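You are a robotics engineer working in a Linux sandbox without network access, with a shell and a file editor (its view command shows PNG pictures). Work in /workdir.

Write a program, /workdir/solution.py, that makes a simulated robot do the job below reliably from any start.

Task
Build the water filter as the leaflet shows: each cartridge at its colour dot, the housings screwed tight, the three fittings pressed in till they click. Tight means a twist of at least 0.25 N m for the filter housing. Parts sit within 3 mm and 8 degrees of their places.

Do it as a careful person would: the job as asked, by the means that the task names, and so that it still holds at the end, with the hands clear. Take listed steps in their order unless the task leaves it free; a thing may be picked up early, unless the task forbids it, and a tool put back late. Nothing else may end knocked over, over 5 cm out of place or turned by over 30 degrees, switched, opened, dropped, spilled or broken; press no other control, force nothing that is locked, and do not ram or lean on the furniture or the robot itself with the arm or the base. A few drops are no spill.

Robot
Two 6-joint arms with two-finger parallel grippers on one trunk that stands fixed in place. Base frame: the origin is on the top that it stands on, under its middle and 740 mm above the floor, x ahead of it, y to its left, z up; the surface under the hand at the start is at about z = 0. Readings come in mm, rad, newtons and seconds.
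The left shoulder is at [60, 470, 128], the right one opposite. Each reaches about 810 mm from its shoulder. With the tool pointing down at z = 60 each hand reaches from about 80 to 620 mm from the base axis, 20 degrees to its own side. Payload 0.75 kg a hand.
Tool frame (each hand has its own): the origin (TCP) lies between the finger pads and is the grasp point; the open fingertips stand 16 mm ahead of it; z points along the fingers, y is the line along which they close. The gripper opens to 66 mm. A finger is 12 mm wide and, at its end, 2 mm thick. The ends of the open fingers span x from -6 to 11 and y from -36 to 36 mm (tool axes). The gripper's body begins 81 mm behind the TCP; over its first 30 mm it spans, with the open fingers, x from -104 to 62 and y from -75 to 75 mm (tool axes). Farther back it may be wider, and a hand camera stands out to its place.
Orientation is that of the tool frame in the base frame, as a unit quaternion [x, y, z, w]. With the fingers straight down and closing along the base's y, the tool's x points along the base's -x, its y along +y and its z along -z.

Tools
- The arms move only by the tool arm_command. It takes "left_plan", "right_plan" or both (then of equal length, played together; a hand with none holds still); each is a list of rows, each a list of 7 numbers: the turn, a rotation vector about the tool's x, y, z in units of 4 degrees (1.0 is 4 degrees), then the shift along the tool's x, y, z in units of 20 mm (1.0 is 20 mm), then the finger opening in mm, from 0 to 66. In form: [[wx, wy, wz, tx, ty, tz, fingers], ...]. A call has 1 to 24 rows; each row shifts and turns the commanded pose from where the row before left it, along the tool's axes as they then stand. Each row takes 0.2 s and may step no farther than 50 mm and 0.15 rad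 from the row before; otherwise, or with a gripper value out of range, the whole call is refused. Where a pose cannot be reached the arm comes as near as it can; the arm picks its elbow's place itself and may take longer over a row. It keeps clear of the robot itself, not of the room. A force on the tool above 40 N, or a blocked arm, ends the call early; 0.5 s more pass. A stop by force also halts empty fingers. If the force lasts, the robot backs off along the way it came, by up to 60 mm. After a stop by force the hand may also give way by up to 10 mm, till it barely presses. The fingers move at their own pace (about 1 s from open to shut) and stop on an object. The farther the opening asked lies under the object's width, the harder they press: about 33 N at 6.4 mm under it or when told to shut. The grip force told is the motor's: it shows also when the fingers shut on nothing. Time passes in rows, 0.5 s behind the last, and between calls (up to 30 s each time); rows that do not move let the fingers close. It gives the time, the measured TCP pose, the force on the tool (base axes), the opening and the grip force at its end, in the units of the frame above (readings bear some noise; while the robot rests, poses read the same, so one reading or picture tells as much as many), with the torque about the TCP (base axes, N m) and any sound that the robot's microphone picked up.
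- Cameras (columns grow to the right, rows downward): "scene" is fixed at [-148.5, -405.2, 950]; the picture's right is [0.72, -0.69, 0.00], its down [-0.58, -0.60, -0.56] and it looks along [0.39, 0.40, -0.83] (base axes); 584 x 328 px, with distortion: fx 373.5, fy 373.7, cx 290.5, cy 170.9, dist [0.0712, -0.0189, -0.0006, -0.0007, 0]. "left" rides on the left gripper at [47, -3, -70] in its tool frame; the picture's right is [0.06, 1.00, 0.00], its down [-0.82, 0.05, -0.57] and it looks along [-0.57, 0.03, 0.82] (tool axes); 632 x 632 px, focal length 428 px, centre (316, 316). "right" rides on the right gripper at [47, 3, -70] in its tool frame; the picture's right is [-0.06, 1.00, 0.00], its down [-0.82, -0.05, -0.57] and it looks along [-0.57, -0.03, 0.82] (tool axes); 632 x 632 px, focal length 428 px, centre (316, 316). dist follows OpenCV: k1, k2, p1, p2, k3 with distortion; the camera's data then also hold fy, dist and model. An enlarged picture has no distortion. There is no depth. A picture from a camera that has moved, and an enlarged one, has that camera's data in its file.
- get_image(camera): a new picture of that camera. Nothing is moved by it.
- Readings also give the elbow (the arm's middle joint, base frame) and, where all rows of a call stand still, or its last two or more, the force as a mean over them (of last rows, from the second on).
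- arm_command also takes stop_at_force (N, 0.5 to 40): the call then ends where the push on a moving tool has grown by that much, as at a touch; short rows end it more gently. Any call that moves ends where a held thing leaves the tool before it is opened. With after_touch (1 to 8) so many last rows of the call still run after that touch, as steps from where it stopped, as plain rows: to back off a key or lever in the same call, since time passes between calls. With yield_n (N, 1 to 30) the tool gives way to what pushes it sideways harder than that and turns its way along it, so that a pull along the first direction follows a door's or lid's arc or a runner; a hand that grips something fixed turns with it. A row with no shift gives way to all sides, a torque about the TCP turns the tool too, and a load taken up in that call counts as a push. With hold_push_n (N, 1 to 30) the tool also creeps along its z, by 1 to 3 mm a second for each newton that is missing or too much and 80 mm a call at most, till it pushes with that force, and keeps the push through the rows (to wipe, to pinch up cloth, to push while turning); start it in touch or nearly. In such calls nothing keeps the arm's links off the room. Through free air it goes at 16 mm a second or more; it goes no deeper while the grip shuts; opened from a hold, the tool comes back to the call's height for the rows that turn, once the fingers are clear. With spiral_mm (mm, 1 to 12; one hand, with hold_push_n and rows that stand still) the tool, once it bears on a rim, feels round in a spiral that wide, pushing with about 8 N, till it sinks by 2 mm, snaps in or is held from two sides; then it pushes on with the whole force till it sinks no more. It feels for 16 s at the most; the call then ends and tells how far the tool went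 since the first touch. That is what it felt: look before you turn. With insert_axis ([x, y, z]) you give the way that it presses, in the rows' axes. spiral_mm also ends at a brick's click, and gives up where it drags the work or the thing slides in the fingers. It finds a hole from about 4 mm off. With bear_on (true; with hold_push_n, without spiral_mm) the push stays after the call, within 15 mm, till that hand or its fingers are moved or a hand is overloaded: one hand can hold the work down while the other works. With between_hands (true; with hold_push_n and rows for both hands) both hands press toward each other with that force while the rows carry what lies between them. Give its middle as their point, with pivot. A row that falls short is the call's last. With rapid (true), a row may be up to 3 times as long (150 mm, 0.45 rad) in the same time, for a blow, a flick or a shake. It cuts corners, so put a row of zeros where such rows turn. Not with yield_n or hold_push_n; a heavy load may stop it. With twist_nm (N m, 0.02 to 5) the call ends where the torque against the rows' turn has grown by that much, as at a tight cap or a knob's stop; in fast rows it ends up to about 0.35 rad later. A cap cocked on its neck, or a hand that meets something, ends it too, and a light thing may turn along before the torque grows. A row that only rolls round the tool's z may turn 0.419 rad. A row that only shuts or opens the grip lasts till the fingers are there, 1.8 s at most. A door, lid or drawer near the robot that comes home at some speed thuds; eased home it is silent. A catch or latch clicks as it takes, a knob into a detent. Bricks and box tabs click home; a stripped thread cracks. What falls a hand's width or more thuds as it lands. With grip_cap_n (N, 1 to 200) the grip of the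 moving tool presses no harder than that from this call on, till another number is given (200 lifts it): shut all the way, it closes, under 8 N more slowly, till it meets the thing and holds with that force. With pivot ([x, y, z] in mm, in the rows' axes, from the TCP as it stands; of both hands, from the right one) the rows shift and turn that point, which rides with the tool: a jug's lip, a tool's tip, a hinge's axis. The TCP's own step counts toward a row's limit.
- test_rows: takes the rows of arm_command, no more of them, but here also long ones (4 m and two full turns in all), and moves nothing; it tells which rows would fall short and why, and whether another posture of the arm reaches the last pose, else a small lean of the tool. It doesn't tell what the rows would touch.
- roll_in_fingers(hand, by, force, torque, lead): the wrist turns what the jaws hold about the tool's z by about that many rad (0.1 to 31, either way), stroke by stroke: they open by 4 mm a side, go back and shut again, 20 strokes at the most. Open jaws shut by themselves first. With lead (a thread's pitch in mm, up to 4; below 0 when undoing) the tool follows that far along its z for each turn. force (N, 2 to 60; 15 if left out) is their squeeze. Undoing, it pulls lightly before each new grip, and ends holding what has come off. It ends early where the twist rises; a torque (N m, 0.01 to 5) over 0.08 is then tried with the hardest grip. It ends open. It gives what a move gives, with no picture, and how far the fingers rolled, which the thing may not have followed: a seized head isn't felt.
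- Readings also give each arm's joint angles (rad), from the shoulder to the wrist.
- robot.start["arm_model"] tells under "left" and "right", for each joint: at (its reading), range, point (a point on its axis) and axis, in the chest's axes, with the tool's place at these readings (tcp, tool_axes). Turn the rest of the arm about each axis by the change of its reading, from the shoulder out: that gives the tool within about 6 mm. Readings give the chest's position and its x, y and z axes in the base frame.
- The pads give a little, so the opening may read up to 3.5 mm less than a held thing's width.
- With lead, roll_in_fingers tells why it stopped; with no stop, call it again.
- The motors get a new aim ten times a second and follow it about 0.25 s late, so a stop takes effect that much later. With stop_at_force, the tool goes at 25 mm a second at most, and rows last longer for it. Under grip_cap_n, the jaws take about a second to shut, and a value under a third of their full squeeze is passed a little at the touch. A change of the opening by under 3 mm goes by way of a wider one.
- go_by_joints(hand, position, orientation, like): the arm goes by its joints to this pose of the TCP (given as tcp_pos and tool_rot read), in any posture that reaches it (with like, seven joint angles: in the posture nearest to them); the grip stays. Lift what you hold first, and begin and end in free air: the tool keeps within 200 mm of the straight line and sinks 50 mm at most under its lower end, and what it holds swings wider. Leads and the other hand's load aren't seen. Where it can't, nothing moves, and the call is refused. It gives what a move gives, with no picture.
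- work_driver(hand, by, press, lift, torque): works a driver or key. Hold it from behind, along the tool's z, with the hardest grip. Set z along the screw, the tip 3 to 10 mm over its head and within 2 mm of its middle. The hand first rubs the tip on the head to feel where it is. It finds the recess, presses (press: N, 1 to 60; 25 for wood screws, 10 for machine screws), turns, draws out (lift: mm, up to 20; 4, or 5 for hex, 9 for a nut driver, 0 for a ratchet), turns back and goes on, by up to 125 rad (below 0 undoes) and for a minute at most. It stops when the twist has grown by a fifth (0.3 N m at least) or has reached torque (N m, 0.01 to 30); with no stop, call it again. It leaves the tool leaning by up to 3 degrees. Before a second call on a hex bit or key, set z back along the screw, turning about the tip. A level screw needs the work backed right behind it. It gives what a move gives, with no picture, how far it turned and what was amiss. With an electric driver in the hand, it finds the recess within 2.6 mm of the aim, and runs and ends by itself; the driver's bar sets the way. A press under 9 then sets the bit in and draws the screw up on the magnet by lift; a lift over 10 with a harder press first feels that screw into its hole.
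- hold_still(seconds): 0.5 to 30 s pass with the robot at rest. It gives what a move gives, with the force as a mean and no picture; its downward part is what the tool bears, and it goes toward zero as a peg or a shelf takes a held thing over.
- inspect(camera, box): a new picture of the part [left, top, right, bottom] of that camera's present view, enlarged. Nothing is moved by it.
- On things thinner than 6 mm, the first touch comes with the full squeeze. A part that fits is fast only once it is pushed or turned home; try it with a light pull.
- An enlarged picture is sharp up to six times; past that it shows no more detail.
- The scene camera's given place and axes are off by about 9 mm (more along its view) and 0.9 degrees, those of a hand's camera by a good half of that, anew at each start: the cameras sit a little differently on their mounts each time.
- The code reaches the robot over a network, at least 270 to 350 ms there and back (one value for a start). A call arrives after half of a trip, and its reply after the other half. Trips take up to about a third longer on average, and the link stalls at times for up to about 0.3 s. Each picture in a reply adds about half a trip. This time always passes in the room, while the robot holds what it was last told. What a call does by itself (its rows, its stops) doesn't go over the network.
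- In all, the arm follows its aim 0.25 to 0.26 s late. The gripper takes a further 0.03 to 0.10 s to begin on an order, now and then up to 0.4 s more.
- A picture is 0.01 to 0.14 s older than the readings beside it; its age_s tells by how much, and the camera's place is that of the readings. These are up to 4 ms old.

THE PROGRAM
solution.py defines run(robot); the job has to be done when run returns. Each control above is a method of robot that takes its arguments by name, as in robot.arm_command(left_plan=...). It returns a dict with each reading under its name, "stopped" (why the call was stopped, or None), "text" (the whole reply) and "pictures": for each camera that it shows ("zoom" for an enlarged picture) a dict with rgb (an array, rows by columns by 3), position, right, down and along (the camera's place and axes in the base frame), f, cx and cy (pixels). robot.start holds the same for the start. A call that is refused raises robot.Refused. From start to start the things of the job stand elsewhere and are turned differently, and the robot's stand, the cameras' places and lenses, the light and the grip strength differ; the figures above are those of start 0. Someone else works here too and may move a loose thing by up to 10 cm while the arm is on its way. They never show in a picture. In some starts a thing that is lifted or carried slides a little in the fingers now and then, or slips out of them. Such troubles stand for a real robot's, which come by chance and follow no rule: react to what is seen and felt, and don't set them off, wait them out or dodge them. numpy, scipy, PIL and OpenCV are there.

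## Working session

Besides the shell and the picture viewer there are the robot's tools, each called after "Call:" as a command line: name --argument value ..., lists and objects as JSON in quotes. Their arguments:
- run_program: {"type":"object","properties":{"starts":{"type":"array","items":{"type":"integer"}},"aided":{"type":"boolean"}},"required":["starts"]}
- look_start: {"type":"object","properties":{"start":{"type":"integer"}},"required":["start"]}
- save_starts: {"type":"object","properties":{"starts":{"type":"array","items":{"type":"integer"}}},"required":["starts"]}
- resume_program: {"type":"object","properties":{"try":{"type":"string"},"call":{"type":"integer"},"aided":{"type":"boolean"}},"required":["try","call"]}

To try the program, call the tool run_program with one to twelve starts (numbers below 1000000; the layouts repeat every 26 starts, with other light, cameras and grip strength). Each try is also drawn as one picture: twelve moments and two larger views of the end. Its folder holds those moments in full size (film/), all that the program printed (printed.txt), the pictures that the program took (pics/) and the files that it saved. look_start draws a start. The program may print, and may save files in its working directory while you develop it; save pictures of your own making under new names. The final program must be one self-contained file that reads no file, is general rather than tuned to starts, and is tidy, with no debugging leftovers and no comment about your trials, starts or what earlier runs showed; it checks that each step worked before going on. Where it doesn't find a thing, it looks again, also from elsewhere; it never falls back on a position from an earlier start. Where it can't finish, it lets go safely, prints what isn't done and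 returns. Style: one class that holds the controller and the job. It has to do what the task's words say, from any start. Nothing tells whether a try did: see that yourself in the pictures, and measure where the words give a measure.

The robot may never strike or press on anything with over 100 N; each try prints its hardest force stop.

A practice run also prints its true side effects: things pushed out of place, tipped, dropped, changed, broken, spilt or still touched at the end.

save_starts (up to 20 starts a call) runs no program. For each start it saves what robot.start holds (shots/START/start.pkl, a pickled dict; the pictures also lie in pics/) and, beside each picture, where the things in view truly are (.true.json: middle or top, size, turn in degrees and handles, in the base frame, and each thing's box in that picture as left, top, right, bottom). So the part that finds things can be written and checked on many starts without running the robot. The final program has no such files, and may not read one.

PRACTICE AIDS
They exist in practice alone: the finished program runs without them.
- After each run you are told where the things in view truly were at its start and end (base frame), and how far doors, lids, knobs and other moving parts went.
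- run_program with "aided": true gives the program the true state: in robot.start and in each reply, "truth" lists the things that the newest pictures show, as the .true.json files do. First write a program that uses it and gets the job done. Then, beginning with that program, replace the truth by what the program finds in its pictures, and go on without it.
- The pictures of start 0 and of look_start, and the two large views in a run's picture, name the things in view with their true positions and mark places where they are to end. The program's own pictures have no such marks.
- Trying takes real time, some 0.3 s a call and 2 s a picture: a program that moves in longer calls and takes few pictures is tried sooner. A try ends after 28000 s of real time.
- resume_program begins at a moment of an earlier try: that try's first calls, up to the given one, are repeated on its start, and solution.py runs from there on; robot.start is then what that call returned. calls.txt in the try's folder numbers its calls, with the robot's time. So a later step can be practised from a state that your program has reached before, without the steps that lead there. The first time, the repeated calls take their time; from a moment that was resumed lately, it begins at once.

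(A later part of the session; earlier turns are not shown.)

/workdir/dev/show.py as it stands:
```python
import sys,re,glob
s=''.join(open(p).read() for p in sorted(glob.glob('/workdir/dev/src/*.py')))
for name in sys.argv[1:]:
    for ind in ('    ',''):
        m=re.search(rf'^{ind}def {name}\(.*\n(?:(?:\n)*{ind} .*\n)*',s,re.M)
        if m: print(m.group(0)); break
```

```bash
cd /workdir/dev; cat src/i_job.py src/g_plan.py
```

```text
    # ---- the steps of the job

    def holder(self, thing):
        return next((arm for arm in self.arms if arm.held is thing), None)

    def take_in_hand(self, thing, seat):
        """Gets a part into a grip with which it can be seated. Gives the arm, and the seat turned to suit that grip."""
        seats = seat @ thing.kind.symmetries
        if not self.holder(thing):
            self.locate(thing)
        endings = {arm.name: self.ending_costs(arm, thing, seat) for arm in self.arms}
        if not self.holder(thing):
            self.pick_up(thing, endings)
        for passes in range(4):
            arm = self.holder(thing)
            grip = _, tool, width = arm, inverse(arm.hold), arm.width
            costs = self.seating_costs(arm, thing, seats, tool, np.full(len(seats), width))
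            costs += blind_cost(thing.kind, tool, width)
            way = self.passing(thing, grip, endings[self.other(arm).name]) if costs.min() > PASSING_COST else None
            if costs.min() < (way[0] + PASSING_COST * (1 + passes) if way else np.inf):
                return arm, seats[costs.argmin()]
            way = way or self.passing_twice(thing, grip, endings[arm.name])
            if way:
                snap(self, 'pass ' + thing.kind.name)
                self.hand_over(arm, *way[1:])
        self.put_down(self.holder(thing))
        raise Setback(f"there is no way to bring the {thing.kind.name} to its place")

    def screw_down(self, thing):
        """Turns a housing that stands on its neck, stroke by stroke, till it is tight."""
        arm, width, tools = self.best_stroke(thing)
        stroke, frictions = SPINS[len(tools) - 1] - PROOF_TURN, [0.1]
        for _ in range(int(22 / stroke) + 4):
            self.regrip(arm, thing, tools[0], width)
            if self.turn(arm, thing, stroke) or self.twisting(arm) > np.median(frictions) + 0.2:
                thing.fast = self.tighten(arm, thing, np.median(frictions) + TIGHT)
            else:
                frictions.append(self.twisting(arm))
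            self.let_go(arm, opening_for(width))
            if thing.fast:
                return
        raise Setback("the housing does not come tight")

    def press_home(self, arm, seat):
        """Presses the held fitting into its port, harder each time, till it clicks."""
        for height, sway in ((-3, 0), (-6, 0), (2, 0), (-7, 1.2), (-11, 1.2)):
            if not arm.held.fast:
                self.lower(arm, seat, height, sway)

    def adjust(self, thing):
        """Grips a fitting that stands in its port, swivels it the right way and presses it home.

        Where that is not enough, or has not been before, it is pulled out to be put in anew.
        """
        table, seat, stray = grip_table(thing.kind.name), moved(PORTS[thing.kind.name]), abs(stray_turn(thing))
        thing.pose = self.where(thing)
        arm, i = self.first_grip(thing, {arm.name: self.ending_costs(arm, thing, seat) for arm in self.arms}, [45 * Z])
        self.regrip(arm, thing, table.tools[i], table.widths[i])
        arm.held, arm.hold, arm.width, thing.seat = thing, inverse(table.tools[i]), table.widths[i], None
        if stray < MOST_SWIVEL:
            self.slide(arm, self.carrying(arm, seat, self.offset(arm, seat)[2]), free=False)
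            self.press_home(arm, seat)
        if not thing.fast or stray > (MOST_STRAY if thing.adjusted else MOST_SWIVEL):
            self.lift(arm, [45 * Z])
            raise Setback(f"the {thing.kind.name} has to be put in anew")
        thing.seat, thing.adjusted = seat, True
        self.let_go(arm)

    def put_in(self, thing, seat):
        """Fetches a part, puts it on its seat and lets go."""
        kind, (arm, seat) = thing.kind, self.take_in_hand(thing, seat)
        if not self.hover(arm, seat):
            self.find_base(seat[:3, 3], arm)
            self.hover(arm, seat)
        thing.fast = False
        for rim in kind.rims:
            self.enter(arm, seat, rim)
        snap(self, 'in ' + kind.name)
        if kind.name in PORTS:
            self.press_home(arm, seat)
        for sway in (0, 1.5):
            if kind.name not in PORTS and self.offset(arm, seat)[2] > kind.drop + 2.5:
                self.lower(arm, seat, kind.drop - 2, sway)
        self.sight_seat(arm, seat)
        if not thing.fast and (not -4 < self.offset(arm, seat)[2] < kind.drop + 5 or self.skew(arm, seat) > 0.15):
            raise Setback(f"the {kind.name} sticks")
        thing.seat = moved(THREAD_TOP * Z) @ seat if kind is HOUSING else seat
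        self.let_go(arm)

    def check_seat(self, thing):
        """Makes sure that a part sits where it was put, and notes how. If it does not, it counts as loose again."""
        miss = self.examine(thing)
        if miss is None or norm(miss[:3]) > 0.085 or norm(miss[3:]) > 2.6:
            miss = self.examine(thing)
        if miss is not None and angle_between(untwist(miss)[:3, 2], Z) < 0.105 and norm(miss[3:5]) < 2.8:
            thing.seat = thing.seat @ spin(Z, miss[2])
            if abs(miss[5]) < 2.5:
                return
            if thing.kind.name in FASTENED:
                thing.seat, thing.fast = moved(miss[5] * Z) @ thing.seat, False
                return
        thing.pose = self.where(thing) @ (UPRIGHT if miss is None else untwist(miss))
        thing.seat, thing.fast, thing.fallen = None, False, True
        raise Setback(f"the {thing.kind.name} does not sit right")

    def recover(self, arm):
        """After a setback, notes what a hand has lost, lets go of what is seated and draws the hand away."""
        with contextlib.suppress(Setback):
            if arm.held:
                self.check_grip(arm)
                if arm.held.seat is not None:
                    self.let_go(arm)
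        with contextlib.suppress(Setback):
            if not arm.held and arm.opening == 0:
                self.set_fingers(arm, opening_for(arm.gap))
            for _ in range(7):
                T = self.tool(arm)
                ways = np.array([T, moved(20 * Z) @ T] + ([] if arm.held else [T @ moved(-20 * Z)]))
                rooms = self.leeway(arm, joints_for(arm.build, ways), arm.gap, self.bodies(arm), self.load(arm), 2)
                if rooms[0] > 8:
                    break
                self.slide(arm, ways[1 + rooms[1:].argmax()], 6, free=False)

    def make_room(self, thing):
        """Moves a loose part that is in the way of a thing, or the spout, which may lie over one that does not show."""
        hiders = [other for other in self.things if other.kind is SPOUT and other is not thing and other.seat is None]
        for other in (hiders if thing.pose is NOWHERE else self.neighbours(thing, 50.0))[:1]:
            self.locate(other)
            self.pick_up(other, {arm.name: grip_table(other.kind.name).costs for arm in self.arms})
            self.put_down(self.holder(other))

    def install(self, thing, seat):
        """Puts a part in its place and makes it fast. After a setback it tries again, and in other ways."""
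        for attempt in range(ATTEMPTS):
            self.whim = min(attempt, 3.0)
            self.left.aim_known = self.right.aim_known = False    # rounding errors add up over many rows
            try:
                for arm in self.arms:
                    if arm.held and (arm.held is not thing or attempt % 3 == 0):
                        self.put_down(arm)
                if thing.seat is None and not self.holder(thing):
                    if attempt in (3, 6):
                        self.find_base(seat[:3, 3], self.nearer(self.base))
                    if attempt in (2, 5):
                        self.make_room(thing)
                    if attempt == 4 and not thing.handled:
                        thing.pose, thing.not_at = NOWHERE, [thing.pose]
                if thing.seat is None:
                    self.put_in(thing, seat)
                self.check_seat(thing)
                if not is_done(thing):
                    snap(self, 'screw' if thing.kind is HOUSING else 'adjust')
                    (self.screw_down if thing.kind is HOUSING else self.adjust)(thing)
                    self.check_seat(thing)
                if is_done(thing):
                    return
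            except (Setback, self.robot.Refused) as setback:
                print("Setback:", setback)
                say('SETBACK', setback)
                if thing.fast and thing.seat is None:    # a fitting whose catch has taken is in its port
                    thing.seat = seat
                snap(self, 'setback')
                for arm in self.arms:
                    self.recover(arm)
                if attempt:
                    self.park_both()
        raise Setback(f"the {thing.kind.name} could not be put in")

    def prepare(self):
        """Calibrates the arms, finds the things and lists the steps of the leaflet as (part, seat) pairs."""
        for step in (self.calibrate, self.take_stock, self.read_dots):
            for attempts_left in (2, 1, 0):
                try:
                    colours = step()
                    break
                except Setback as setback:
                    print("Setback:", setback)
                    if not attempts_left:
                        raise
        kinds = [SEAL] * 3 + [CARTRIDGES[colour] for colour in colours] + [HOUSING] * 3 + [ELBOW, STOPPER, SPOUT]
        self.steps = list(zip(kinds, moved(NECKS * 3 + list(PORTS.values()))))

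    def open_steps(self):
        done = [thing for thing in self.things if is_done(thing)]
        return [(kind, seat) for kind, seat in self.steps
                if not any(thing.kind is kind and norm((thing.seat - seat)[:2, 3]) < 1 for thing in done)]

    def build(self):
        """Does the whole job. Whatever comes of it, the hands end empty and clear of the work."""
        try:
            self.prepare()
            for _ in range(len(self.steps) + len(PORTS)):    # a fitting may come loose again
                for kind, seat in self.open_steps()[:1]:
                    snap(self, 'before ' + kind.name)
                    spare = [thing for thing in self.things if thing.kind is kind and not is_done(thing)]
                    self.install(min(spare, key=lambda thing: norm((thing.pose - self.base.pose)[:3, 3])), seat)
        except Setback as setback:
            print("Giving up:", setback)
        for arm in self.arms:
            for step in (self.put_down, self.put_down, self.put_down, self.let_go):
                with contextlib.suppress(Setback):
                    if arm.held:
                        step(arm)
        self.park_both()
        undone = ", ".join(kind.name for kind, _ in self.open_steps()) if self.steps else "everything"
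        print(f"Not done: {undone}" if undone else "The filter is built.")


def run(robot):
    FilterBuilder(robot).build()

    # ---- choosing grips

    def rate(self, arm, tools, widths, shifts, thing):
        """The cost of each tool pose for gripping a thing that is moved by the shifts; infinite where it won't do."""
        ways = [tools, tools @ moved(-14 * Z), tools @ STAND_OFF, *(moved(shift) @ tools for shift in shifts)]
        q, bodies = joints_for(arm.build, np.array(ways), 2), self.bodies(but=[thing])
        inside = np.where(np.ptp(q, axis=0).max(-1) < 1.2, joint_room(q).min(0), -1)
        comfort = np.where(inside > 0, 4.0, 0)
        for width, postures in itertools.product(set(widths), q):
            some = np.flatnonzero((widths == width) & (comfort > 1))
            room, need = self.rooms(arm, postures[some], opening_for(width), bodies, far=26.0)
            comfort[some] = np.minimum(comfort[some], (room / need).min(1))
        lean = angle_between(tools[:, :3, 2], -Z)
        costs = 2 * ramp(inside, 0.25, 0) + 5 * ramp(comfort, 4, 1) ** 2 + 1.5 * lean ** 2
        costs += 16 * ramp(q[..., 2].min(0), 0.95, 0.5) ** 2    # an arm at full stretch cannot correct
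        return np.where(comfort > 1, costs + self.whim * RANDOM.random(len(costs)), np.inf)

    def way_out(self, thing):
        """The shifts by which a thing comes free: straight up, or first out from under what hangs over it."""
        boards = [other for other in self.things if other.kind is BOARD or other.kind is BAR]
        points, bodies = apply(thing.pose, thing.kind.points), self.bodies(but=[thing, *boards])
        least = min(clearance(points + 4 * Z, bodies).min(), 3) - 0.5
        for length in (0, 30, 70, 120, 170):
            ways = [np.array([4 * Z, 4 * Z + aside, 45 * Z + aside])
                    for aside in length * spin(Z, SPINS if length else SPINS[:1])[:, :3, 0]]
            rooms = np.array([clearance(points + np.linspace(way[:2], way[1:], 25).reshape(-1, 1, 3), bodies).min(1)
                              for way in ways])
            if (rooms.min(1) > least).any():
                return ways[np.argmax(np.where(rooms.min(1) > least, rooms.mean(1), -np.inf))][0 if length else 2:]
        return np.array([45 * Z])

    def picking_costs(self, arm, thing, shifts):
        """For each grip in the part's table, the cost of picking it up with that grip."""
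        table, lowest = grip_table(thing.kind.name), apply(thing.pose, thing.kind.points)[:, 2].min()
        sunk = sum(level - lowest for level in (0, BOARD_TOP) if 0 < level - lowest < 4.5)
        tools = moved(sunk * Z) @ thing.pose @ table.tools     # a part that seems sunk shows where the top truly is
        costs = self.rate(arm, tools, table.widths, shifts, thing) + table.costs
        return costs + sum(5 * ramp(norm(twist(inverse(T) @ tools)[:, :3], axis=1), 1, 0) for T in thing.vain_grips)

    def seating_costs(self, arm, thing, seat, tools, widths):
        return self.rate(arm, self.base.pose @ moved(thing.kind.drop * Z) @ seat @ tools, widths,
                         [(thing.kind.rims[0] + 20) * Z], thing)

    def ending_costs(self, arm, thing, seat):
        """For each grip in the part's table, the cost of seating it with that grip."""
        table = grip_table(thing.kind.name)
        least = np.full(table.groups.max() + 1, np.inf)
        np.minimum.at(least, table.groups, self.seating_costs(arm, thing, seat, table.tools, table.widths))
        return least[table.groups] + table.costs + table.blind_costs

    def meeting(self, thing, grips):
        """A pose in which both arms can hold a part, each with its (arm, tool, width); None if there is none."""
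        poses = pose(Rotation.random(2500, random_state=RANDOM).as_rotvec(),
                     RANDOM.uniform((170, -130, 170), (430, 130, 340), (2500, 3))) @ moved(-thing.kind.shape.middle)
        postures = [joints_for(arm.build, np.array([poses @ tool, poses @ tool @ STAND_OFF]), 2)
                    for arm, tool, _ in grips]
        inside = joint_room(np.concatenate(postures)).min(0)
        costs = poses[:, 2, 3] / 200 + 2 * ramp(inside, 0.4, 0) + sum(abs(q[0, :, 3:]).sum(1) for q in postures) / 4
        for i in [i for i in np.argsort(costs) if inside[i] > 0.1][:60]:
            if all(self.leeway(arm, q[:, i], opening_for(width), self.bodies(but=[thing])
                               + self.arm_bodies(self.other(arm), others[0, i], width)[1:],
                               apply(inverse(tool), thing.kind.points), 3).min() > 20
                   for (arm, tool, width), q, others in zip(grips, postures, postures[::-1])):
                return poses[i]
        return None

    def passing(self, thing, grip, costs):
        """The best way to pass a part on from a grip, given the other hand's costs: (cost, index, pose) or None."""
        table, (arm, tool, width) = grip_table(thing.kind.name), grip
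        choice = partners(table, np.flatnonzero(costs < np.inf), tool, width)
        costs = costs + 1.5 * (1 + table.tools[:, :3, 2] @ tool[:3, 2])
        for i in sorted(choice, key=lambda i: costs[i])[:8]:
            T = self.meeting(thing, [grip, (self.other(arm), table.tools[i], table.widths[i])])
            if T is not None:
                return costs[i], i, T
        return None

    def passing_twice(self, thing, grip, costs):
        """As passing, but such that the first hand can take the part back with a grip of finite cost."""
        table = grip_table(thing.kind.name)
        between, choice = np.full(len(costs), np.inf), partners(table, np.arange(len(costs)), *grip[1:])
        for i in np.argsort(costs + RANDOM.random(len(costs)))[:5]:
            some = partners(table, choice, table.tools[i], table.widths[i])
            crowding = table.tools[some, :3, 2] @ table.tools[i, :3, 2]
            between[some] = np.minimum(between[some], costs[i] + table.costs[some] + crowding)
        return self.passing(thing, grip, between)

    def first_grip(self, thing, endings, shifts):
        """The arm and the grip with which to pick a part up, so that it is seated with the fewest changes of hand."""
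        table = grip_table(thing.kind.name)
        picks = np.array([self.picking_costs(arm, thing, shifts) for arm in self.arms])
        totals = picks + np.minimum([endings[arm.name] for arm in self.arms], 6 * PASSING_COST)
        order = [divmod(k, picks.shape[1]) for k in np.argsort(picks + 2 * RANDOM.random(picks.shape), axis=None)[:14]
                 if picks.flat[k] < np.inf]
        say('grips', (picks < np.inf).sum(1), [(e < np.inf).sum() for e in endings.values()], (totals < np.inf).sum(1), totals.min())
        for changes, (k, i) in itertools.product((1, 2), order):
            arm, plan = self.arms[k], self.passing if changes == 1 else self.passing_twice
            last = endings[self.other(arm).name if changes == 1 else arm.name]
            if picks[k, i] + PASSING_COST * changes + last.min() < totals.min() - 3:
                way = plan(thing, (arm, table.tools[i], table.widths[i]), last)
                totals[k, i] = min(totals[k, i], picks[k, i] + PASSING_COST * changes + (way[0] if way else np.inf))
        if totals.min() == np.inf:
            raise Setback(f"there is no way to grip the {thing.kind.name}")
        k, i = divmod(totals.argmin(), totals.shape[1])
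        say('pick', self.arms[k].name, table.widths[i], 'cost', picks[k, i], totals.min(), 'lean', np.degrees(angle_between((thing.pose @ table.tools[i])[:3, 2], -Z)), shifts[-1])
        return self.arms[k], i

    def best_stroke(self, thing):
        """The arm, the jaws' width and the row of grips through which a housing on its neck is best turned."""
        table, strokes = grip_table(thing.kind.name), []
        for arm in self.arms:
            tools = self.where(thing) @ table.tools
            costs, q = self.rate(arm, tools, table.widths, [], thing), joints_for(arm.build, tools)
            for group in set(table.groups[table.costs < 2]):
                run = []
                for i in np.tile(np.flatnonzero(table.groups == group)[::-1], 2):
                    run = run[-23:] + [i] if run and abs(q[i] - q[run[-1]]).max() < 0.6 else [i]
                    run = run * bool(costs[i] < np.inf)
                    if len(run) > 2:
                        lean = angle_between(tools[i, :3, 2], -Z)
                        cost = 20 / (len(run) - 1) + costs[run].max() / 2 + 3 * lean - table.widths[i] / 10
                        strokes.append((cost, arm, run))
        if not strokes:
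            raise Setback("there is no way to turn the housing")
        _, arm, run = min(strokes, key=lambda stroke: stroke[0])
        say('stroke', arm.name, table.widths[run[0]], len(run), 'lean', np.degrees(angle_between(table.tools[run[0], :3, 2], -Z)))
        return arm, table.widths[run[0]], table.tools[run]
```

```bash
cd /workdir/dev; cat src/f_look.py
```

```text
    # ---- looking

    def look(self, arm):
        """A view from the arm's camera. The camera's place in it is also the finest reading of the arm's pose."""
        picture = self.robot.get_image(camera=arm.name)["pictures"][arm.name]
        turn = Rotation.from_matrix(np.transpose([picture[key] for key in ("right", "down", "along")])).as_rotvec()
        reading = pose(turn, picture["position"]) @ inverse(arm.drawn.mount)
        arm.q, arm.picture = joints_for(arm.drawn, reading, 1), picture
        arm.trim = 0.8 * arm.trim + 0.2 * (reading - arm.reading)[:3, 3]
        arm.view = make_view(picture, self.tool(arm), arm.build.mount, arm.gap)
        return arm.view

    def viewpoints(self, arm, targets, distances, slant, count=600):
        """Random postures from which the camera has one of the targets just above the fingertips."""
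        tilt, swing, roll = RANDOM.random((3, count)) ** [[0.5], [1], [1]] * [[slant], [2 * np.pi], [2 * np.pi]]
        cameras = (moved(RANDOM.choice(np.atleast_2d(targets), count)) @ spin(Z, swing) @ spin(X, np.pi - tilt)
                   @ spin(Z, roll) @ moved(-np.outer(RANDOM.uniform(*distances, count), Z)) @ spin(X, -0.27))
        q = joints_for(arm.build, cameras @ inverse(arm.build.mount), 2)
        return q[joint_room(q) > 0.1]

    def only_clear(self, arm, postures, berth=20.0):
        return postures[self.leeway(arm, postures, arm.gap, self.bodies(arm), self.load(arm), 3) > berth]

    def tour(self, arm, postures):
        """Views from the postures, the nearest first."""
        postures = list(postures)
        while postures:
            self.travel(arm, postures.pop(norm((np.array(postures) - arm.q) * JOINT_REACH, axis=1).argmin()))
            yield self.look(arm)

    def sight_fingers(self, arm, pictures):
        views = [make_view(picture, np.eye(4), arm.build.mount, None) for picture in pictures]
        fit = max((fit_pose(views, finger_outline(WIDE_OPEN), np.eye(4), arm.build.mount, BUILD_SPREAD[7] * share)
                   for share in (1, 1, 0.3)), key=lambda fit: fit.quality)
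        return make_sighting(arm.name, None, views[0], fit, (0.002, 0.1))

    def sight_base(self, view):
        """Searches a view, also one from an arm that is not yet calibrated, for the base. Gives its fit or None."""
        guesses = likely_poses([view], BASE.shape, False, BASE.rests[0], np.array([50, -300]), np.array([600, 300]), 2)
        fits = [fit_pose([view], BASE.shape, T @ spin(Z, half), T, (0.04, 0.04, 0.04, 6, 6, 12))
                for T in guesses for half in (0, np.pi)]
        fits = [fit for fit in fits if fit.quality > 0.6 and fit.count > 300]
        return max(fits, key=lambda fit: fit.quality + colour_score([view], BASE.shape, fit.pose) / 2, default=None)

    def novel_viewpoint(self, arm, base, used, eager):
        """A posture with the base in view. An eager choice goes far to be unlike the postures already used."""
        if base is None or not used:
            choice = self.viewpoints(arm, TABLE_MIDDLE if base is None else base[:3, 3], (400, 480), 0.5, 3000)
        else:
            choice = self.viewpoints(arm, apply(base, NECKS) / 2 + base[:3, 3] / 2, (220, 420), 0.75, 4000)
        choice = self.only_clear(arm, choice[:400], 38 if len(used) < 3 else 20)
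        novelty = norm((choice[:, None] - np.array(used + [arm.q])) * (4, 3, 2, 1.5, 1.5, 0.6), axis=-1).min(1)
        return choice[np.argmax(novelty * eager - norm((choice - arm.q) * JOINT_REACH, axis=1) / 400)]

    def calibrate(self):
        """Learns the true build of both arms and where their cameras sit, from many views of the base."""
        sightings, base = {}, None
        for arm in self.arms:
            self.park(arm)
        for arm, wanted in ((self.left, 8), (self.right, 9), (self.left, 9)):
            self.park(self.other(arm))
            pictures, strays = [], 0
            while len(used := [s.q for s in sightings.values() if s.hand == arm.name and s.q is not None]) < wanted:
                if len(pictures) > 2 * wanted or strays > 2:
                    raise Setback("the base is not to be seen at rest")
                self.travel(arm, self.novel_viewpoint(arm, base, used, bool(pictures)))
                view = self.look(arm)
                pictures.append(arm.picture)
                if len(used) in (0, 5):
                    sightings[arm.name] = self.sight_fingers(arm, pictures[-6:])
                    view = make_view(arm.picture, self.tool(arm), inverse(sightings[arm.name].pose), arm.gap)
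                fit = self.sight_base(view)
                if fit and base is None:
                    base = levelled(fit.pose)
                limits = np.repeat((0.35, 110 if len(used) < 4 else 20), 3)
                if fit and (abs(twist(inverse(base) @ fit.pose)) > limits).any():
                    strays += 1
                elif fit:
                    sightings[len(sightings)] = make_sighting(arm.name, arm.q, view, fit, (0.0005, 0.15))
                    builds, base, misses = calibrate(list(sightings.values()), base)
                    self.left.build, self.right.build = builds.values()
        if np.sort(misses)[-3] > 8 or misses[-1] > 8:
            raise Setback("the views of the base do not agree")
        self.base = self.note(BASE, base)

    def note(self, kind, T):
        self.things.append(Record(kind=kind, pose=T, seat=None, fast=False, fallen=False, handled=False,
                                  adjusted=False, not_at=[], vain_grips=[]))
        return self.things[-1]

    def survey(self, arm, count=7):
        """Views from above that together cover the arm's side of the table, most of it twice."""
        self.park(self.other(arm))
        spots = np.array(box(range(-40, 721, 40), -arm.build.side * np.arange(-20, 621, 40), (0, 100)), float)
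        spots = spots[clearance(spots, FIXTURES) > 0]
        choice = self.only_clear(arm, self.viewpoints(arm, spots[spots[:, 2] == 0], (400, 470), 0.3, 1000))
        cameras = tool_pose(arm.build, choice) @ arm.build.mount
        covers = pixel(arm.view.free, project(arm.view, apply(inverse(cameras), spots)))
        covers &= angle_between(cameras[:, None, :3, 3] - spots, Z) < 0.65
        wanted, chosen = np.ones(len(spots)), []
        for _ in range(count):
            chosen.append(np.argmax(covers @ wanted))
            wanted[covers[chosen[-1]]] *= 0.25
            covers[chosen[-1]] = False
        return list(self.tour(arm, choice[chosen]))

    def past_others(self, views, thing):
        """Tells the views what may hide a thing from them, and where they show things that are known already."""
        hands = [(hand_shape(round(arm.gap)), self.tool(arm)) for arm in self.arms]
        for view in views:
            fresh = [hand for arm, hand in zip(self.arms, hands[::-1]) if arm.view is view]
            view.hidden_by, vacant = self.bodies(but=[thing], keep_out=False) + fresh, view.free.astype(np.uint8)
            for other in self.things:
                if other is not thing and other.kind.name not in ("base", "board", "bar", "spout"):
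                    blot_out(vacant, view, apply(self.where(other), other.kind.points))
            view.vacant = vacant > 0
        return views

    def can_rest(self, thing, T, slack):
        """Whether a thing at T would lie on something, and not inside it by more than the share slack."""
        if thing.kind is LEAFLET:    # it stands on the table and faces the robot
            return (angle_between(T[:3, 1], T[:3, 3]) < 1
                    and (apply(T, thing.kind.points)[:, :2] < self.table[1] + 50).all())
        if thing.kind is BOARD:
            return True
        middle = place(T, thing.kind.shape.middle * Z)
        points = np.r_[[middle, middle + 10 * Z], apply(T, thing.kind.points)]
        room = np.minimum(clearance(points, self.bodies(but=[thing], keep_out=False)), points[:, 2])
        return room[0] > -3 and room[1] > -6 and room.min() < 7 and (room < -5).mean() < slack

    def discover(self, views, thing, low, high, least=LEAST_MERIT):
        """Searches the views for a thing between the corners low and high. Says whether it was found."""
        kind, views = thing.kind, self.past_others(views, thing)
        low = np.maximum(low, self.table[0])
        high = np.maximum(np.minimum(high, self.table[1]), low + 30)
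        taken = [self.where(other) for other in self.things if other.kind is kind and other is not thing]
        girth = min(np.ptp(kind.points[:, :2], axis=0))

        def possible(T, slack):
            return self.can_rest(thing, T, slack) and all(
                norm(place(T - other, kind.shape.middle)) > 0.8 * girth for other in taken + thing.not_at)

        guesses = [T for cue, rest in itertools.product(kind.cues, kind.rests)
                   for T in likely_poses(views, cue, kind.is_round, rest, low, high, 7 * len(kind.cues))
                   if possible(T, 0.3)]
        guesses.sort(key=lambda T: -promise(views, kind, T))
        fits = [fit_resting(views, kind, T, askew=thing.fallen) for T in guesses[:6]]
        merits = [fit.merit * shown(views, kind, fit.pose) * possible(fit.pose, 0.18) for fit in fits]
        say('discover', kind.name, [(round(merits[k], 2), place(fits[k].pose, kind.shape.middle).round()) for k in np.argsort(merits)[::-1][:3]])
        if max(merits, default=0) > least:
            thing.pose = fits[np.argmax(merits)].pose
        return max(merits, default=0) > least

    def take_stock(self):
        """Finds the walls and everything on the table."""
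        kinds = [LEAFLET, BOARD, BOARD, *[HOUSING] * 3, *CARTRIDGES.values(), *[SEAL] * 3, ELBOW, SPOUT, STOPPER]
        self.things = [self.base]
        missing, views = [self.note(kind, NOWHERE) for kind in kinds], []
        for _ in range(3):
            views += self.survey(self.left) + self.survey(self.right)
            self.table = np.array([(-60, table_edge(views, 1, -520, -700)),
                                   (table_edge(views, 0, 670, 800), table_edge(views, 1, 560, 720))])
            missing = [thing for thing in missing if not self.discover(views, thing, *self.table)]
            if all(thing.kind is STOPPER or thing.kind is ELBOW for thing in missing):
                break
        self.walls[:2], self.keep_out = self.table[1], []
        boards = [levelled(thing.pose) for thing in self.things if thing.kind is BOARD and thing.pose is not NOWHERE]
        for seal in [thing for thing in self.things if thing.kind is SEAL]:
            for board in boards:
                spot = (inverse(board) @ seal.pose)[:3, 3] * (1, 1, 0)
                if (abs(spot) < BOARD.shape.high).all():
                    seal.pose = self.note(BAR, board @ moved(spot)).pose @ SEAL.rests[0]

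    def views_of(self, arm, thing, count, distances, slant=0.7):
        """Views of where a thing is thought to be, from different sides."""
        points = apply(self.where(thing), RANDOM.permutation(thing.kind.points)[:20])
        choice = self.only_clear(arm, self.viewpoints(arm, points.mean(0), distances, slant, 3000)[:250])
        cameras = tool_pose(arm.build, choice) @ arm.build.mount
        eyes, framed = cameras[:, :3, 3], pixel(arm.view.free, project(arm.view, apply(inverse(cameras), points)))
        rays = np.linspace(points, eyes[:, None], 40)[3:-4]
        worth = 3 * (framed & (clearance(rays, self.bodies(arm, [thing], False), 5.0) > 3).all(0)).mean(1)
        worth = worth - norm((choice - arm.q) * JOINT_REACH, axis=1) / 1500 - norm(eyes - points.mean(0), axis=1) / 300
        chosen = []
        for _ in range(min(count, len(choice))):
            chosen.append(np.argmax(worth))
            worth -= 1.5 * ramp(angle_between(eyes - points.mean(0), eyes[chosen[-1]] - points.mean(0)), 0.7, 0)
            worth -= norm((choice - choice[chosen[-1]]) * JOINT_REACH, axis=1) / 1000
        if not chosen and distances[1] < 500:
            return self.views_of(arm, thing, count, np.add(distances, 80), slant + 0.15)
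        if not chosen:
            raise Setback(f"there is no place to look at the {thing.kind.name} from")
        return self.past_others(list(self.tour(arm, choice[chosen])), thing)

    def nearer(self, thing):
        """The arm on a thing's side of the table; the other is parked."""
        arm = self.left if self.where(thing)[1, 3] > 0 else self.right
        self.park(self.other(arm))
        return arm

    def neighbours(self, thing, within):
        """The other loose parts that lie within some distance of a thing, the nearest first."""
        others = [other for other in self.things if other.kind.name in PARTS and other is not thing
                  and other.seat is None and other.pose is not NOWHERE and not self.holder(other)]
        rooms = [clearance(apply(thing.pose, thing.kind.points), [(other.kind.solid, other.pose)], within).min()
                 for other in others]
        return [others[k] for k in np.argsort(rooms) if rooms[k] < within]

    def confirm(self, thing):
        """Looks closely at where a loose thing is thought to be, and at its neighbours. Says whether it is there."""
        views = self.views_of(self.nearer(thing), thing, 2, (160, 260))
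        spot = place(thing.pose, thing.kind.shape.middle)[:2]

        def refit(part):
            fit = fit_resting(self.past_others(views, part), part.kind, part.pose, askew=True)
            return Record(pose=fit.pose, merit=fit.merit * shown(views, part.kind, fit.pose))

        for other in self.neighbours(thing, 40.0):
            fit = refit(other)
            if fit.merit > 1.5 * LEAST_MERIT:
                other.pose = fit.pose
        fit = refit(thing)
        if fit.merit < 1.5 * LEAST_MERIT and self.discover(views, thing, spot - 70, spot + 70, LEAST_MERIT / 2):
            fit = max(fit, refit(thing), key=lambda fit: fit.merit)
        thing.pose = fit.pose
        return fit.merit > 1.25 * LEAST_MERIT

    def track_down(self, thing, views, low, high):
        """Looks closely at the likeliest places of a thing in some views, one by one. Says whether it was found."""
        for _ in range(3):
            if not self.discover(views, thing, low, high, LEAST_MERIT / 2):
                break
            guess = thing.pose
            if self.confirm(thing):
                return True
            thing.not_at.append(guess)
        return False

    def locate(self, thing):
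        """Finds a loose thing: where it was, else round there, else anywhere on the table."""
        if thing.pose is not NOWHERE:
            if self.confirm(thing):
                return
            views, spot = self.views_of(self.nearer(thing), thing, 3, (340, 450), 0.5), thing.pose[:2, 3]
            if self.track_down(thing, views, spot - 200, spot + 200):
                return
            thing.not_at = []
        thing.fallen = True
        if not self.track_down(thing, self.survey(self.left) + self.survey(self.right), *self.table):
            thing.pose, thing.not_at = NOWHERE, []
            raise Setback(f"the {thing.kind.name} is nowhere to be seen")

    def see_hold(self, arm, views):
        """Finds how the held part sits in the fingers. Says whether it showed well."""
        tool, views = self.tool(arm), self.past_others(views, arm.held)
        best, least = None, 0.42
        for wider in (1, 2.5, 4, 4):
            spread = np.multiply((0.04, 0.1, 0.04, 2.5, 0.4 if views[0] is arm.view else 2, 2.5), wider)
            fit = fit_thing(views, arm.held.kind, tool @ arm.hold, tool @ moved(10 * Z), spread)
            best, least = fit if fit.match > least else best, max(least, fit.match + 0.05, 0.5)
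            if wider > 1 and least > 0.63 and best.quality > 0.65:
                break
        if best:
            say('hold', twist(inverse(tool) @ best.pose @ inverse(arm.hold)) * [57, 57, 57, 1, 1, 1])
            arm.hold = inverse(tool) @ best.pose
        return bool(best)

    def see_base(self, views, spot):
        """Finds the base anew round one of its spots. Says whether it was there; None if too little is in view."""
        guess, views = levelled(self.base.pose), self.past_others(views, self.base)
        for wider, least in ((1, 20), (3, 90)):
            spread = (0.003, 0.003, 0.02 * wider, 3 * wider, 3 * wider, 1)
            fit = fit_thing(views, BASE, guess, guess @ moved(spot), spread)
            if fit.count < least:
                return None if fit.count < 50 else False
            if fit.match > 0.45:
                say('base', place(fit.pose, spot) - place(self.base.pose, spot))
                self.base.pose = fit.pose if fit.count > 35 else self.base.pose
                return True
        return False

    def find_base(self, spot, arm):
        """Finds the base with an arm's camera where it was, else round there with that of an empty hand."""
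        for distances in ((220, 340), (260, 400), (340, 460), (340, 460)):
            self.park(self.other(arm))
            views = self.views_of(arm, self.base, 1 if arm.held else 2, distances)
            if self.see_base(views, spot):
                return
            fits = [fit for view in views if (fit := self.sight_base(view))]
            if fits:
                self.base.pose = max(fits, key=lambda fit: fit.quality).pose
            arm = self.other(arm) if arm.held else arm
        raise Setback("the base is nowhere to be seen")

    def read_dots(self):
        """The colours of the dots at the three necks."""
        votes = np.zeros((len(NECKS), len(COLOURS)))
        for _ in range(4):
            arm = self.nearer(self.base)
            self.find_base(ORIGIN, arm)
            for k, neck in enumerate(NECKS):
                points = apply(self.base.pose, neck + DOT + box((-2, 0, 2), (-2, 0, 2), (0,)))
                seen = in_sight(arm.view, points)
                colours = pixel(arm.view.image, project(arm.view, apply(inverse(arm.view.camera), points)))
                votes[k] += [(tint_match(colours, colour) * seen).mean() for colour in COLOURS]
            say('dots', votes.round(1).tolist())
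            *_, second, best = sorted((votes[range(3), order].sum(), order)
                                      for order in itertools.permutations(range(3)))
            if best[0] > second[0] + 0.7:
                return [COLOURS[k] for k in best[1]]
        raise Setback("the colour dots cannot be read")

    def examine(self, thing):
        """Looks from two sides at a part that has been put in. Gives its twist from its seat; None if it's gone."""
        kind, spot = thing.kind, thing.seat[:3, 3]
        views = self.views_of(self.nearer(thing), thing, 2, (150, 260), 0.9)
        if not self.see_base(views, spot):
            self.find_base(spot, self.nearer(thing))
        views, T, yaw = self.past_others(views, thing), self.where(thing), 0.001 if kind.is_round else 0.1
        for _ in range(2):
            fits = [fit_thing(views, kind, T, T, (lean, lean, yaw, 1.5, 1.5, rise))
                    for lean, rise in ((0.02, 1.5), (0.1, 6))]
            fit = fits[1] if fits[1].match > fits[0].match + 0.05 else fits[0]
            say('examined', kind.name, twist(inverse(self.where(thing)) @ fit.pose) * [57, 57, 57, 1, 1, 1], fit.match, fit.merit)
            if points_right(views, kind, fit.pose):
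                return twist(inverse(self.where(thing)) @ fit.pose) if fit.match > 0.4 else None
            T = max(T @ spin(Z, round_angles(90)), key=lambda T: course_score(views, kind.shape, T, 3.0))
        return None
```

```bash
cd /workdir/dev; cat src/c_parts.py; python show.py tint_match; grep -n "blue" src/*.py
```

```text
# ---------------------------------------------------------------------------------------------- the hand, the room

WIDE_OPEN = 66.0
PAD_MIDDLE = 2.8    # the tool's x at the middle of the fingertips
FINGER_CORNERS = np.array(box((-1.6, 8.3), (0, 2), (16,)) + box((-15.5, 16), (3.5, 19), (-20,))
                          + box((-22, 24), (5, 27), (-35,)) + box((-27, 28), (6.5, 29), (-50,)), float)
FINGER_EDGES = np.array([[(15.3, 17.8, -20), (8.3, 2, 16)], [(8.3, 0, 16), (-1.55, 0, 16)],
                         [(-1.55, 0, 16), (-24, 6.2, -45)]])
PALM = join(block(box((-24, 24), (-75, 75), (-99, -73))), block(box((-112, 20), (-22, 22), (-135, -92))),
            block(box((15, 62), (-12, 12), (-98, -68))))
TRUNK = join(lathe([(-20, 48), (70, 48), (80, 40), (500, 40)]),
             block(box((-300, -30), (-90, 90), (-20, 700)), pitch=500))
FIXTURES = [(TRUNK, np.eye(4))] + [
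    (lathe([(0, 108), (20, 108), (22, 75), (80, 72), (170, 62)]), moved((60, y, 0))) for y in (-470, 470)]
ROOM_LOW, ROOM_HIGH = np.array([-300, -800, 0]), np.array([680, 575, 750.0])    # till the walls have been seen
TABLE_MIDDLE = 290 * X
UPPER_ARM = np.array(box((-13, 85), (-50, 50), (312,)) + box((-13,), (-50, 50), (120, 220)), float)
UNSURVEYED = [(block(box((-200, 800), (-800, 800), (0, 180)), pitch=500), np.eye(4)),
              (block(box((470, 800), (-320, 320), (0, 280)), pitch=500), np.eye(4))]


@functools.cache
def hand_shape(gap):
    fingers = [block((corners + gap / 2 * Y) * (1, sign, 1), pitch=pitch) for sign in (-1, 1) for corners, pitch in
               ((FINGER_CORNERS[:8], 8), (np.r_[FINGER_CORNERS[4:], box((-20, 20), (6, 28), (-73,))], 24))]
    return join(PALM, *fingers)


def hand_margin(points):
    """The room that points of the hand need round them: the least at the fingertips, whose place is known best."""
    return 0.5 + 6 * ramp(points[:, 2], 10, -90)


def opening_for(width):
    return min(width + 11, WIDE_OPEN)


def finger_outline(gap):
    lines = [(line + gap / 2 * Y) * (1, sign, 1) for line in FINGER_EDGES for sign in (-1, 1)]
    return make_shape(edges=[(*p, *unit(b - a)) for a, b in lines for p in np.linspace(a, b, 20)[1:-1]], skin=[0] * 7)


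def limbs(frames):
    """Upper arm, forearm and wrist as (start, end, radius)."""
    shoulder, elbow, wrist, flange = (frames[k][..., None, :3, 3] for k in (1, 2, 4, 5))
    return [(shoulder, elbow, 40), (elbow, wrist, 32), (wrist, flange, 38)]


def limb_distance(points, start, end, radius):
    share = np.clip(((points - start) * (end - start)).sum(-1) / ((end - start) ** 2).sum(-1), 0, 1)
    return norm(points - start - share[..., None] * (end - start), axis=-1) - radius


# ----------------------------------------------------------------------------------------------------- the things
# A part's z runs along its axis from the end that goes into the base. Branch and hook point along -y, as on the
# leaflet, where they point to the side of the base that has the colour dots.

DECK, BOARD_TOP, BAR_TOP = 28.0, 20.0, 28.0    # heights of the base, the boards for the parts, the bars under the seals
NECKS = [np.array([x, 0, DECK]) for x in (-85.0, 0.0, 85.0)]
DOT = np.array([0, -38.0, 0])
PORTS = {"elbow": np.array([-145, 0, DECK]), "stopper": np.array([145, -28, DECK]), "spout": np.array([145, 26, DECK])}
FASTENED = ("housing", *PORTS)
COLOURS = ("orange", "black", "green")
UPRIGHT, LYING, INVERTED = spin(Y, np.radians([0, 90, 180]))
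SPINS = round_angles(24)
THREAD_TOP, SEAL_TOP = 14.0, 5.0    # heights of a housing over the deck: set on, and screwed down
LEAD = 3 / (2 * np.pi)              # of the thread, in mm per rad


def base_shape():
    pieces = [block(box((-165, 165), (-50, 50), (0, 25)) + box((-164, 164), (-49, 49), (26.4,)), "white",
                    [rectangle(164, 49, 26.4)])]
    for neck in NECKS:
        pieces += [lathe([(0, 21.9), (15.4, 21.9)], bore=18.2, at=moved(neck),
                         rims=[(0, 22), (15.4, 21.9), (15.9, 18.2)]),
                   lathe([(0, 6.5), (22, 6.5), (24, 4.5)], at=moved(neck), rims=[(22, 6.5), (24, 4.5)]),
                   lathe([(-1, 6.85), (0.15, 6.85)], at=moved(neck + DOT), rims=[(0.15, 6.85)])]
    for port, r, mouth, tint in zip(PORTS.values(), (9.85, 8.85, 10.85), (6.5, 5.5, 7.5), ("blue", "red", "any")):
        pieces.append(lathe([(0, r), (13.9, r)], tint, mouth, moved(port), [(0, r), (13.9, r), (13.9, mouth)]))
    return join(*pieces)


def leaflet_shape():
    front = [(-210, 37, 265), (-210, -96, 1), (210, -96, 1), (210, 37, 265)]
    back = [(-210, 37, 265), (-210, 95, 0), (210, 95, 0), (210, 37, 265)]
    return join(block(np.r_[front, front + 2 * Y], "white", [front + front[:1]], 30),
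                block(np.r_[back, back + 2 * Y], pitch=99))


def seal_shape():
    return lathe([(0.4, 27.5), (4.6, 27.5)], "black", 23, rims=list(itertools.product((0.4, 4.6), (23, 27.5))))


def cartridge_shape(tint):
    return join(lathe([(8.3, 16.9), (92, 16.9)], tint, 7), *(
        lathe([(0.5, 16.9), (8.3, 16.9)], bore=8.9, at=end, rims=[(0.5, 16.9), (1.8, 6.9)])
        for end in (np.eye(4), pose(np.pi * X, 100 * Z))), lathe([(99, 14), (99.55, 14)], tint, 11, rims=[]))


def housing_shape():
    clear_body = lathe([(16, 26), (98, 26)], bore=22.6, rims=[])
    return join(lathe([(0, 27), (15.8, 27)], bore=22.6, rims=[(0, 27), (15.8, 27), (15.8, 22.6)]),
                make_shape(skin=clear_body.skin),
                lathe([(98.2, 27), (102, 27), (104, 25)], "white", rims=[(98.2, 27), (102, 27)]),
                lathe([(104, 17), (118.4, 17), (120, 15.5)], "white"))


def stem_shape(radius, tint):
    return lathe([(0, radius - 1), (1.5, radius), (14, radius)], tint, rims=[(0, radius - 1)])


def elbow_shape():
    branch = pose(np.pi / 2 * X, 32 * Z)
    return join(stem_shape(5, "blue"), lathe([(14, 9), (39, 9), (42, 6)], "blue"),
                lathe([(7, 6.9), (26, 6.9)], "blue", at=branch, rims=[(26, 6.9)]))


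def stopper_shape():
    return join(stem_shape(4, "red"), lathe([(14, 9), (30, 9), (32, 7)], "red"))


def spout_shape(hook=True):
    bend = [np.array([0, 32 * np.cos(a) - 32, 129 + 32 * np.sin(a)]) for a in np.linspace(0, np.pi, 9)]
    course = [44 * Z, *bend, bend[-1] - 13.7 * Z] if hook else [44 * Z, 85 * Z]
    return join(stem_shape(6, "any"), lathe([(14, 13), (40, 13), (44, 9)], "grey"),
                *(lathe([(0, 4.85), (norm(b - a), 4.85)], "grey", at=frame(X, unit(b - a), a),
                        rims=[(norm(b - a), 4.85)] * (hook and b is course[-1]))
                  for a, b in itertools.pairwise(course)))


def grips(centre, width, cost, axis=UPRIGHT, spins=SPINS, depth=9.0, lean=np.pi):
    """Ways to grip a rod at a point of its axis: the jaws spun round the axis, the hand leaning from it."""
    leans = [angle for angle in SPINS - np.pi if abs(angle) <= lean]
    tools = (moved(centre) @ axis @ spin(Z, spins) @ spin(Y, np.add(leans, np.pi))[:, None]
             @ moved((-PAD_MIDDLE, 0, -depth)))
    return [Record(tools=row, width=width, cost=cost) for row in tools]


def make_kind(name, shape, attitudes=(UPRIGHT,), levels=(0,), is_round=False, flips=(UPRIGHT,), solid=None, cue=None,
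              grips=(), rims=(), drop=0):
    """A kind of thing, with the poses in which it can rest over the origin; cue is a piece that may show alone.

    A part also has its grips, the heights over its seat at which it may catch on its way down (rims), and the one
    at which it may be let go (drop).
    """
    rests = []
    for attitude, level in itertools.product(attitudes, levels):
        middle, lowest = place(attitude, shape.middle), apply(attitude, shape.skin[:, :3])[:, 2].min()
        rests.append(moved((-middle[0], -middle[1], level - lowest)) @ attitude)
    return Record(name=name, shape=shape, solid=solid or shape, rests=rests, is_round=is_round,
                  cues=[shape, cue] if cue else [shape], flips=flips,
                  symmetries=np.concatenate([flip @ spin(Z, SPINS if is_round else SPINS[:1]) for flip in flips]),
                  points=shape.skin[::2 * (len(shape.skin) // 300) + 1, :3], grips=grips, rims=rims, drop=drop)


def blind_cost(kind, tool, width):
    """The cost of seating a part with a grip in which its lower end, or what lies under that, is hidden."""
    camera, foot = tool @ MOUNT["left"], kind.points[kind.points[:, 2] < 18]

    def in_view(points, skipped):
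        local = apply(inverse(camera), points)
        rays = np.linspace(points + skipped * unit(camera[:3, 3] - points), camera[:3, 3], 40)[:-5]
        free = clearance(rays, [(kind.solid, UPRIGHT), (hand_shape(width), tool)], 3.0).min(0) > 1.5
        return (free & (abs(local[:, :2]).max(1) < 0.7 * local[:, 2])).mean()

    share, beneath = in_view(foot, 45), in_view(foot[::3] * (1.3, 1.3, 0) - 7 * Z, 0)
    cost = 6 * ramp(share, 0.2, 0) if kind.is_round else 3 * (1 - share) if share > 0.25 else np.inf
    return cost + 3 * ramp(beneath, 0.5, 0.15)


BASE = make_kind("base", base_shape(), solid=join(
    base_shape(), block(box((-165, 165), (-50, 50), (-50, DECK)), pitch=500),
    *(lathe([(-10, 9), (14, 9)], at=moved(port)) for port in PORTS.values())))
BOARD = make_kind("board", block(box((-134, 134), (-114, 114), (0, 19.5)), "board", [rectangle(134, 114, 19.5)]),
                  solid=block(box((-134, 134), (-114, 114), (-50, 19.5)), pitch=500))
BAR = make_kind("bar", block(box((-14, 14), (-40, 40), (BOARD_TOP, BAR_TOP))))
LEAFLET = make_kind("leaflet", leaflet_shape())
SEAL = make_kind("seal", seal_shape(), [UPRIGHT], (BAR_TOP, BOARD_TOP, 0), True, [UPRIGHT, pose(np.pi * X, 5 * Z)],
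                 rims=(16,), drop=7,
                 grips=grips(2.5 * Z, 55, 0, depth=11, lean=0.8) + grips(2.5 * Z, 55, 3, depth=14.6, lean=0.1))
CARTRIDGES = {tint: make_kind(tint + " cartridge", cartridge_shape(tint), [UPRIGHT, LYING], (2, BOARD_TOP), True,
                              rims=(24,), grips=grips(82 * Z, 34, 0) + grips(50 * Z, 34, 2) + grips(18 * Z, 34, 3))
              for tint in COLOURS}
HOUSING = make_kind("housing", housing_shape(), [UPRIGHT, LYING, INVERTED], (BOARD_TOP, 0), True,
                    solid=lathe([(0, 27), (104, 27), (104, 17), (120, 17)]), rims=(100, 16), drop=THREAD_TOP,
                    grips=grips(113 * Z, 34, 0) + grips(90 * Z, 54, 1) + grips(50 * Z, 54, 3) + grips(12 * Z, 54, 4))
ELBOW = make_kind("elbow", elbow_shape(), [LYING, inverse(LYING), UPRIGHT, INVERTED], (0, BOARD_TOP), rims=(14,),
                  grips=grips(33 * Z, 18, 0) + grips(19 * Z, 18, 1, depth=10.5) + grips(4.5 * Z, 10, 3, depth=12)
                  + grips((0, -19, 32), 14, 2, spin(X, np.pi / 2), depth=11))
STOPPER = make_kind("stopper", stopper_shape(), [UPRIGHT, LYING, INVERTED], (0, BOARD_TOP), True, rims=(14,),
                    grips=grips(23 * Z, 18, 0, depth=10.5) + grips(4.5 * Z, 8, 3, depth=12))
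SPOUT = make_kind("spout", spout_shape(), [spin(Y, 1.635), spin(Y, -1.635), UPRIGHT], (0, 12), rims=(14,),
                  cue=spout_shape(hook=False),
                  grips=grips(28 * Z, 26, 0) + grips(62 * Z, 10, 1, depth=11) + grips(105 * Z, 10, 2, depth=12))


@functools.cache
def grip_table(name):
    """Those grips of a part that the open fingers can come to. Those of a group are alike by its symmetry."""
    kind, rows, backs = PARTS[name], [], np.array([0, 6, 13, 21, 30, 45, 62, 80, 100])
    for group, row in enumerate(kind.grips):
        hand = hand_shape(min(row.width + 7, WIDE_OPEN)).skin[:, :3]
        swept = apply(row.tools[:, None] @ moved(-np.outer(backs, Z)), hand)
        room = clearance(swept, [(kind.solid, UPRIGHT)], 12.0).min(2) - 9 * ramp(backs, 30, 90)
        between = distance_to(hand_shape(row.width), apply(inverse(row.tools), kind.shape.skin[:, :3])).min(1)
        for tool in row.tools[(room.min(1) > 1) & (between > -0.5)]:
            entry = row.width, row.cost, blind_cost(kind, tool, row.width), group if kind.is_round else len(rows)
            rows += [(flip @ tool, *entry) for flip in kind.flips]
    return Record(**dict(zip(("tools", "widths", "costs", "blind_costs", "groups"), map(np.array, zip(*rows)))))


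def partners(table, choice, tool, width):
    """Those of some grips in a table with which one hand can take a part from the other's grip."""
    choice = choice[table.tools[choice, :3, 2] @ tool[:3, 2] < 0.3]
    for back in (0, 12, 30):
        for other_width in set(table.widths[choice]):
            some = choice[table.widths[choice] == other_width]
            seen = inverse(tool) @ table.tools[some]
            for T, shut, opened in ((seen, width, other_width), (inverse(seen), other_width, width)):
                gaps = [opening_for(opened)] if back else [opening_for(opened), opened]
                hand = np.concatenate([hand_shape(gap).skin[k::3, :3] for k, gap in enumerate(gaps)])
                room = clearance(apply(T, hand - back * Z), [(hand_shape(shut), UPRIGHT)], 15.0)
                choice = np.setdiff1d(choice, some[(room < 1.5 + 1.5 * hand_margin(hand)).any(1)])
    return choice


PARTS = {kind.name: kind for kind in (SEAL, *CARTRIDGES.values(), HOUSING, ELBOW, STOPPER, SPOUT)}


def tint_match(colours, tint):
    """How well colours agree with a tint, from 0 to 1."""
    r, g, b = np.moveaxis(np.log(np.maximum(colours, 0) + 8), -1, 0)
    level = colours.mean(-1)
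    if tint in ("white", "grey", "black"):
        plain = ramp(np.maximum(np.maximum(b - r, g - r), 0.5 * (r - b)), 0.17, 0.07)
        return plain * {"white": ramp(level, 90, 140), "grey": 1, "black": ramp(level, 135, 100)}[tint]
    if tint == "board":
        return ramp(g - r, 0.02, 0.07) * ramp(g - b, -0.03, 0.02) * ramp(level, 170, 140)
    if tint == "orange":
        return ramp(r - b, 0.3, 0.55) * ramp(g - b, 0.12, 0.25)
    if tint == "green":
        return ramp(g - r, 0.13, 0.24) * ramp(g - b, 0.12, 0.22)
    if tint == "blue":
        return ramp(b - r, 0.35, 0.55) * ramp(b - g, 0.15, 0.28)
    return ramp(r - g, 0.2, 0.45) * ramp(g - b, 0.25, 0.12)

src/b_shapes.py:5:TINTS = ("any", "white", "grey", "black", "board", "orange", "green", "blue", "red")
src/c_parts.py:78:    for port, r, mouth, tint in zip(PORTS.values(), (9.85, 8.85, 10.85), (6.5, 5.5, 7.5), ("blue", "red", "any")):
src/c_parts.py:114:    return join(stem_shape(5, "blue"), lathe([(14, 9), (39, 9), (42, 6)], "blue"),
src/c_parts.py:115:                lathe([(7, 6.9), (26, 6.9)], "blue", at=branch, rims=[(26, 6.9)]))
src/d_vision.py:63:    if tint == "blue":
```

```bash
cd /workdir/dev; cat fake.py | head -80; ls /workdir; ls /workdir/runs 2>/dev/null | tail -15
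```

```text
"""kinematic stand-in for the robot, to try code paths offline"""
import os; os.environ['PARTS']='abcdefghijk'
from lib import *
import lib
exec(open('/workdir/dev/wrap.py').read(),vars(lib)); from lib import *
class Fake:
    class Refused(Exception): pass
    def __init__(s):
        s.T={h:pose(np.pi*Y,(340,-170*SIDE[h],240)) for h in SIDE}; s.gap={h:66 for h in SIDE}; s.start=s.reply(); s.rows=0
    def reply(s):
        r=dict(stopped=None,text='')
        for h in SIDE: r.update({h+'_tool_rot':Rotation.from_matrix(s.T[h][:3,:3]).as_quat(),h+'_tcp_pos':s.T[h][:3,3],h+'_finger_gap':s.gap[h],h+'_contact_force':[0]*3,h+'_ft_torque':[0]*3})
        return r
    def arm_command(s,**k):
        for h in SIDE:
            for r in k.get(h+'_plan',[]): s.T[h]=s.T[h]@pose(np.radians(4)*np.array(r[:3]),20*np.array(r[3:6])); s.gap[h]=r[6]; s.rows+=1
        return s.reply()
    def go_by_joints(s,hand,position,orientation,like):
        s.T[hand]=pose(Rotation.from_quat(orientation).as_rotvec(),position); return s.reply()
def loadrun(run):
    L=pickle.load(open(f'/workdir/runs/{run}/log.pkl','rb')); L['run']=run
    L['files']=[f for f in sorted(glob.glob(f'/workdir/runs/{run}/pics/*.png'),key=lambda f:int(os.path.basename(f).split('_')[0])) if not os.path.basename(f).startswith('000') and 'scene' not in f and 'zoom' not in f]
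    return L
def getview(L,i):
    d=L['views'][i]; p=dict(L['calls'][d['call']-1]['pics'][d['hand']]); p['rgb']=cv2.imread(L['files'][i-len(L['views'])])[...,::-1]
    v=make_view(p,d['tool'],d['mount'],d['gap']); v.index=i; v.hand=d['hand']; return v
def getjob(L,tag='end'):
    job=FilterBuilder(Fake()); restore(job,[s for s in L['snaps'] if tag in(s[1],s[0])][0][2]); return job
def truth(L,last=False):
    seen={}
    for c in L['calls']:
        for t in c['r'].get('truth') or []:
            seen[(t['name'],tuple(np.round(np.array(t['centre'])/3)))]=t
    return list(seen.values())
dev
lay.py
pics
runs
sheet.py
shots
solution.py
start0
tmp
034_start60
035_start38
036_start68
037_start100
037_start101
037_start77
037_start81
037_start83
037_start86
037_start90
037_start91
037_start92
037_start94
037_start95
037_start96
```

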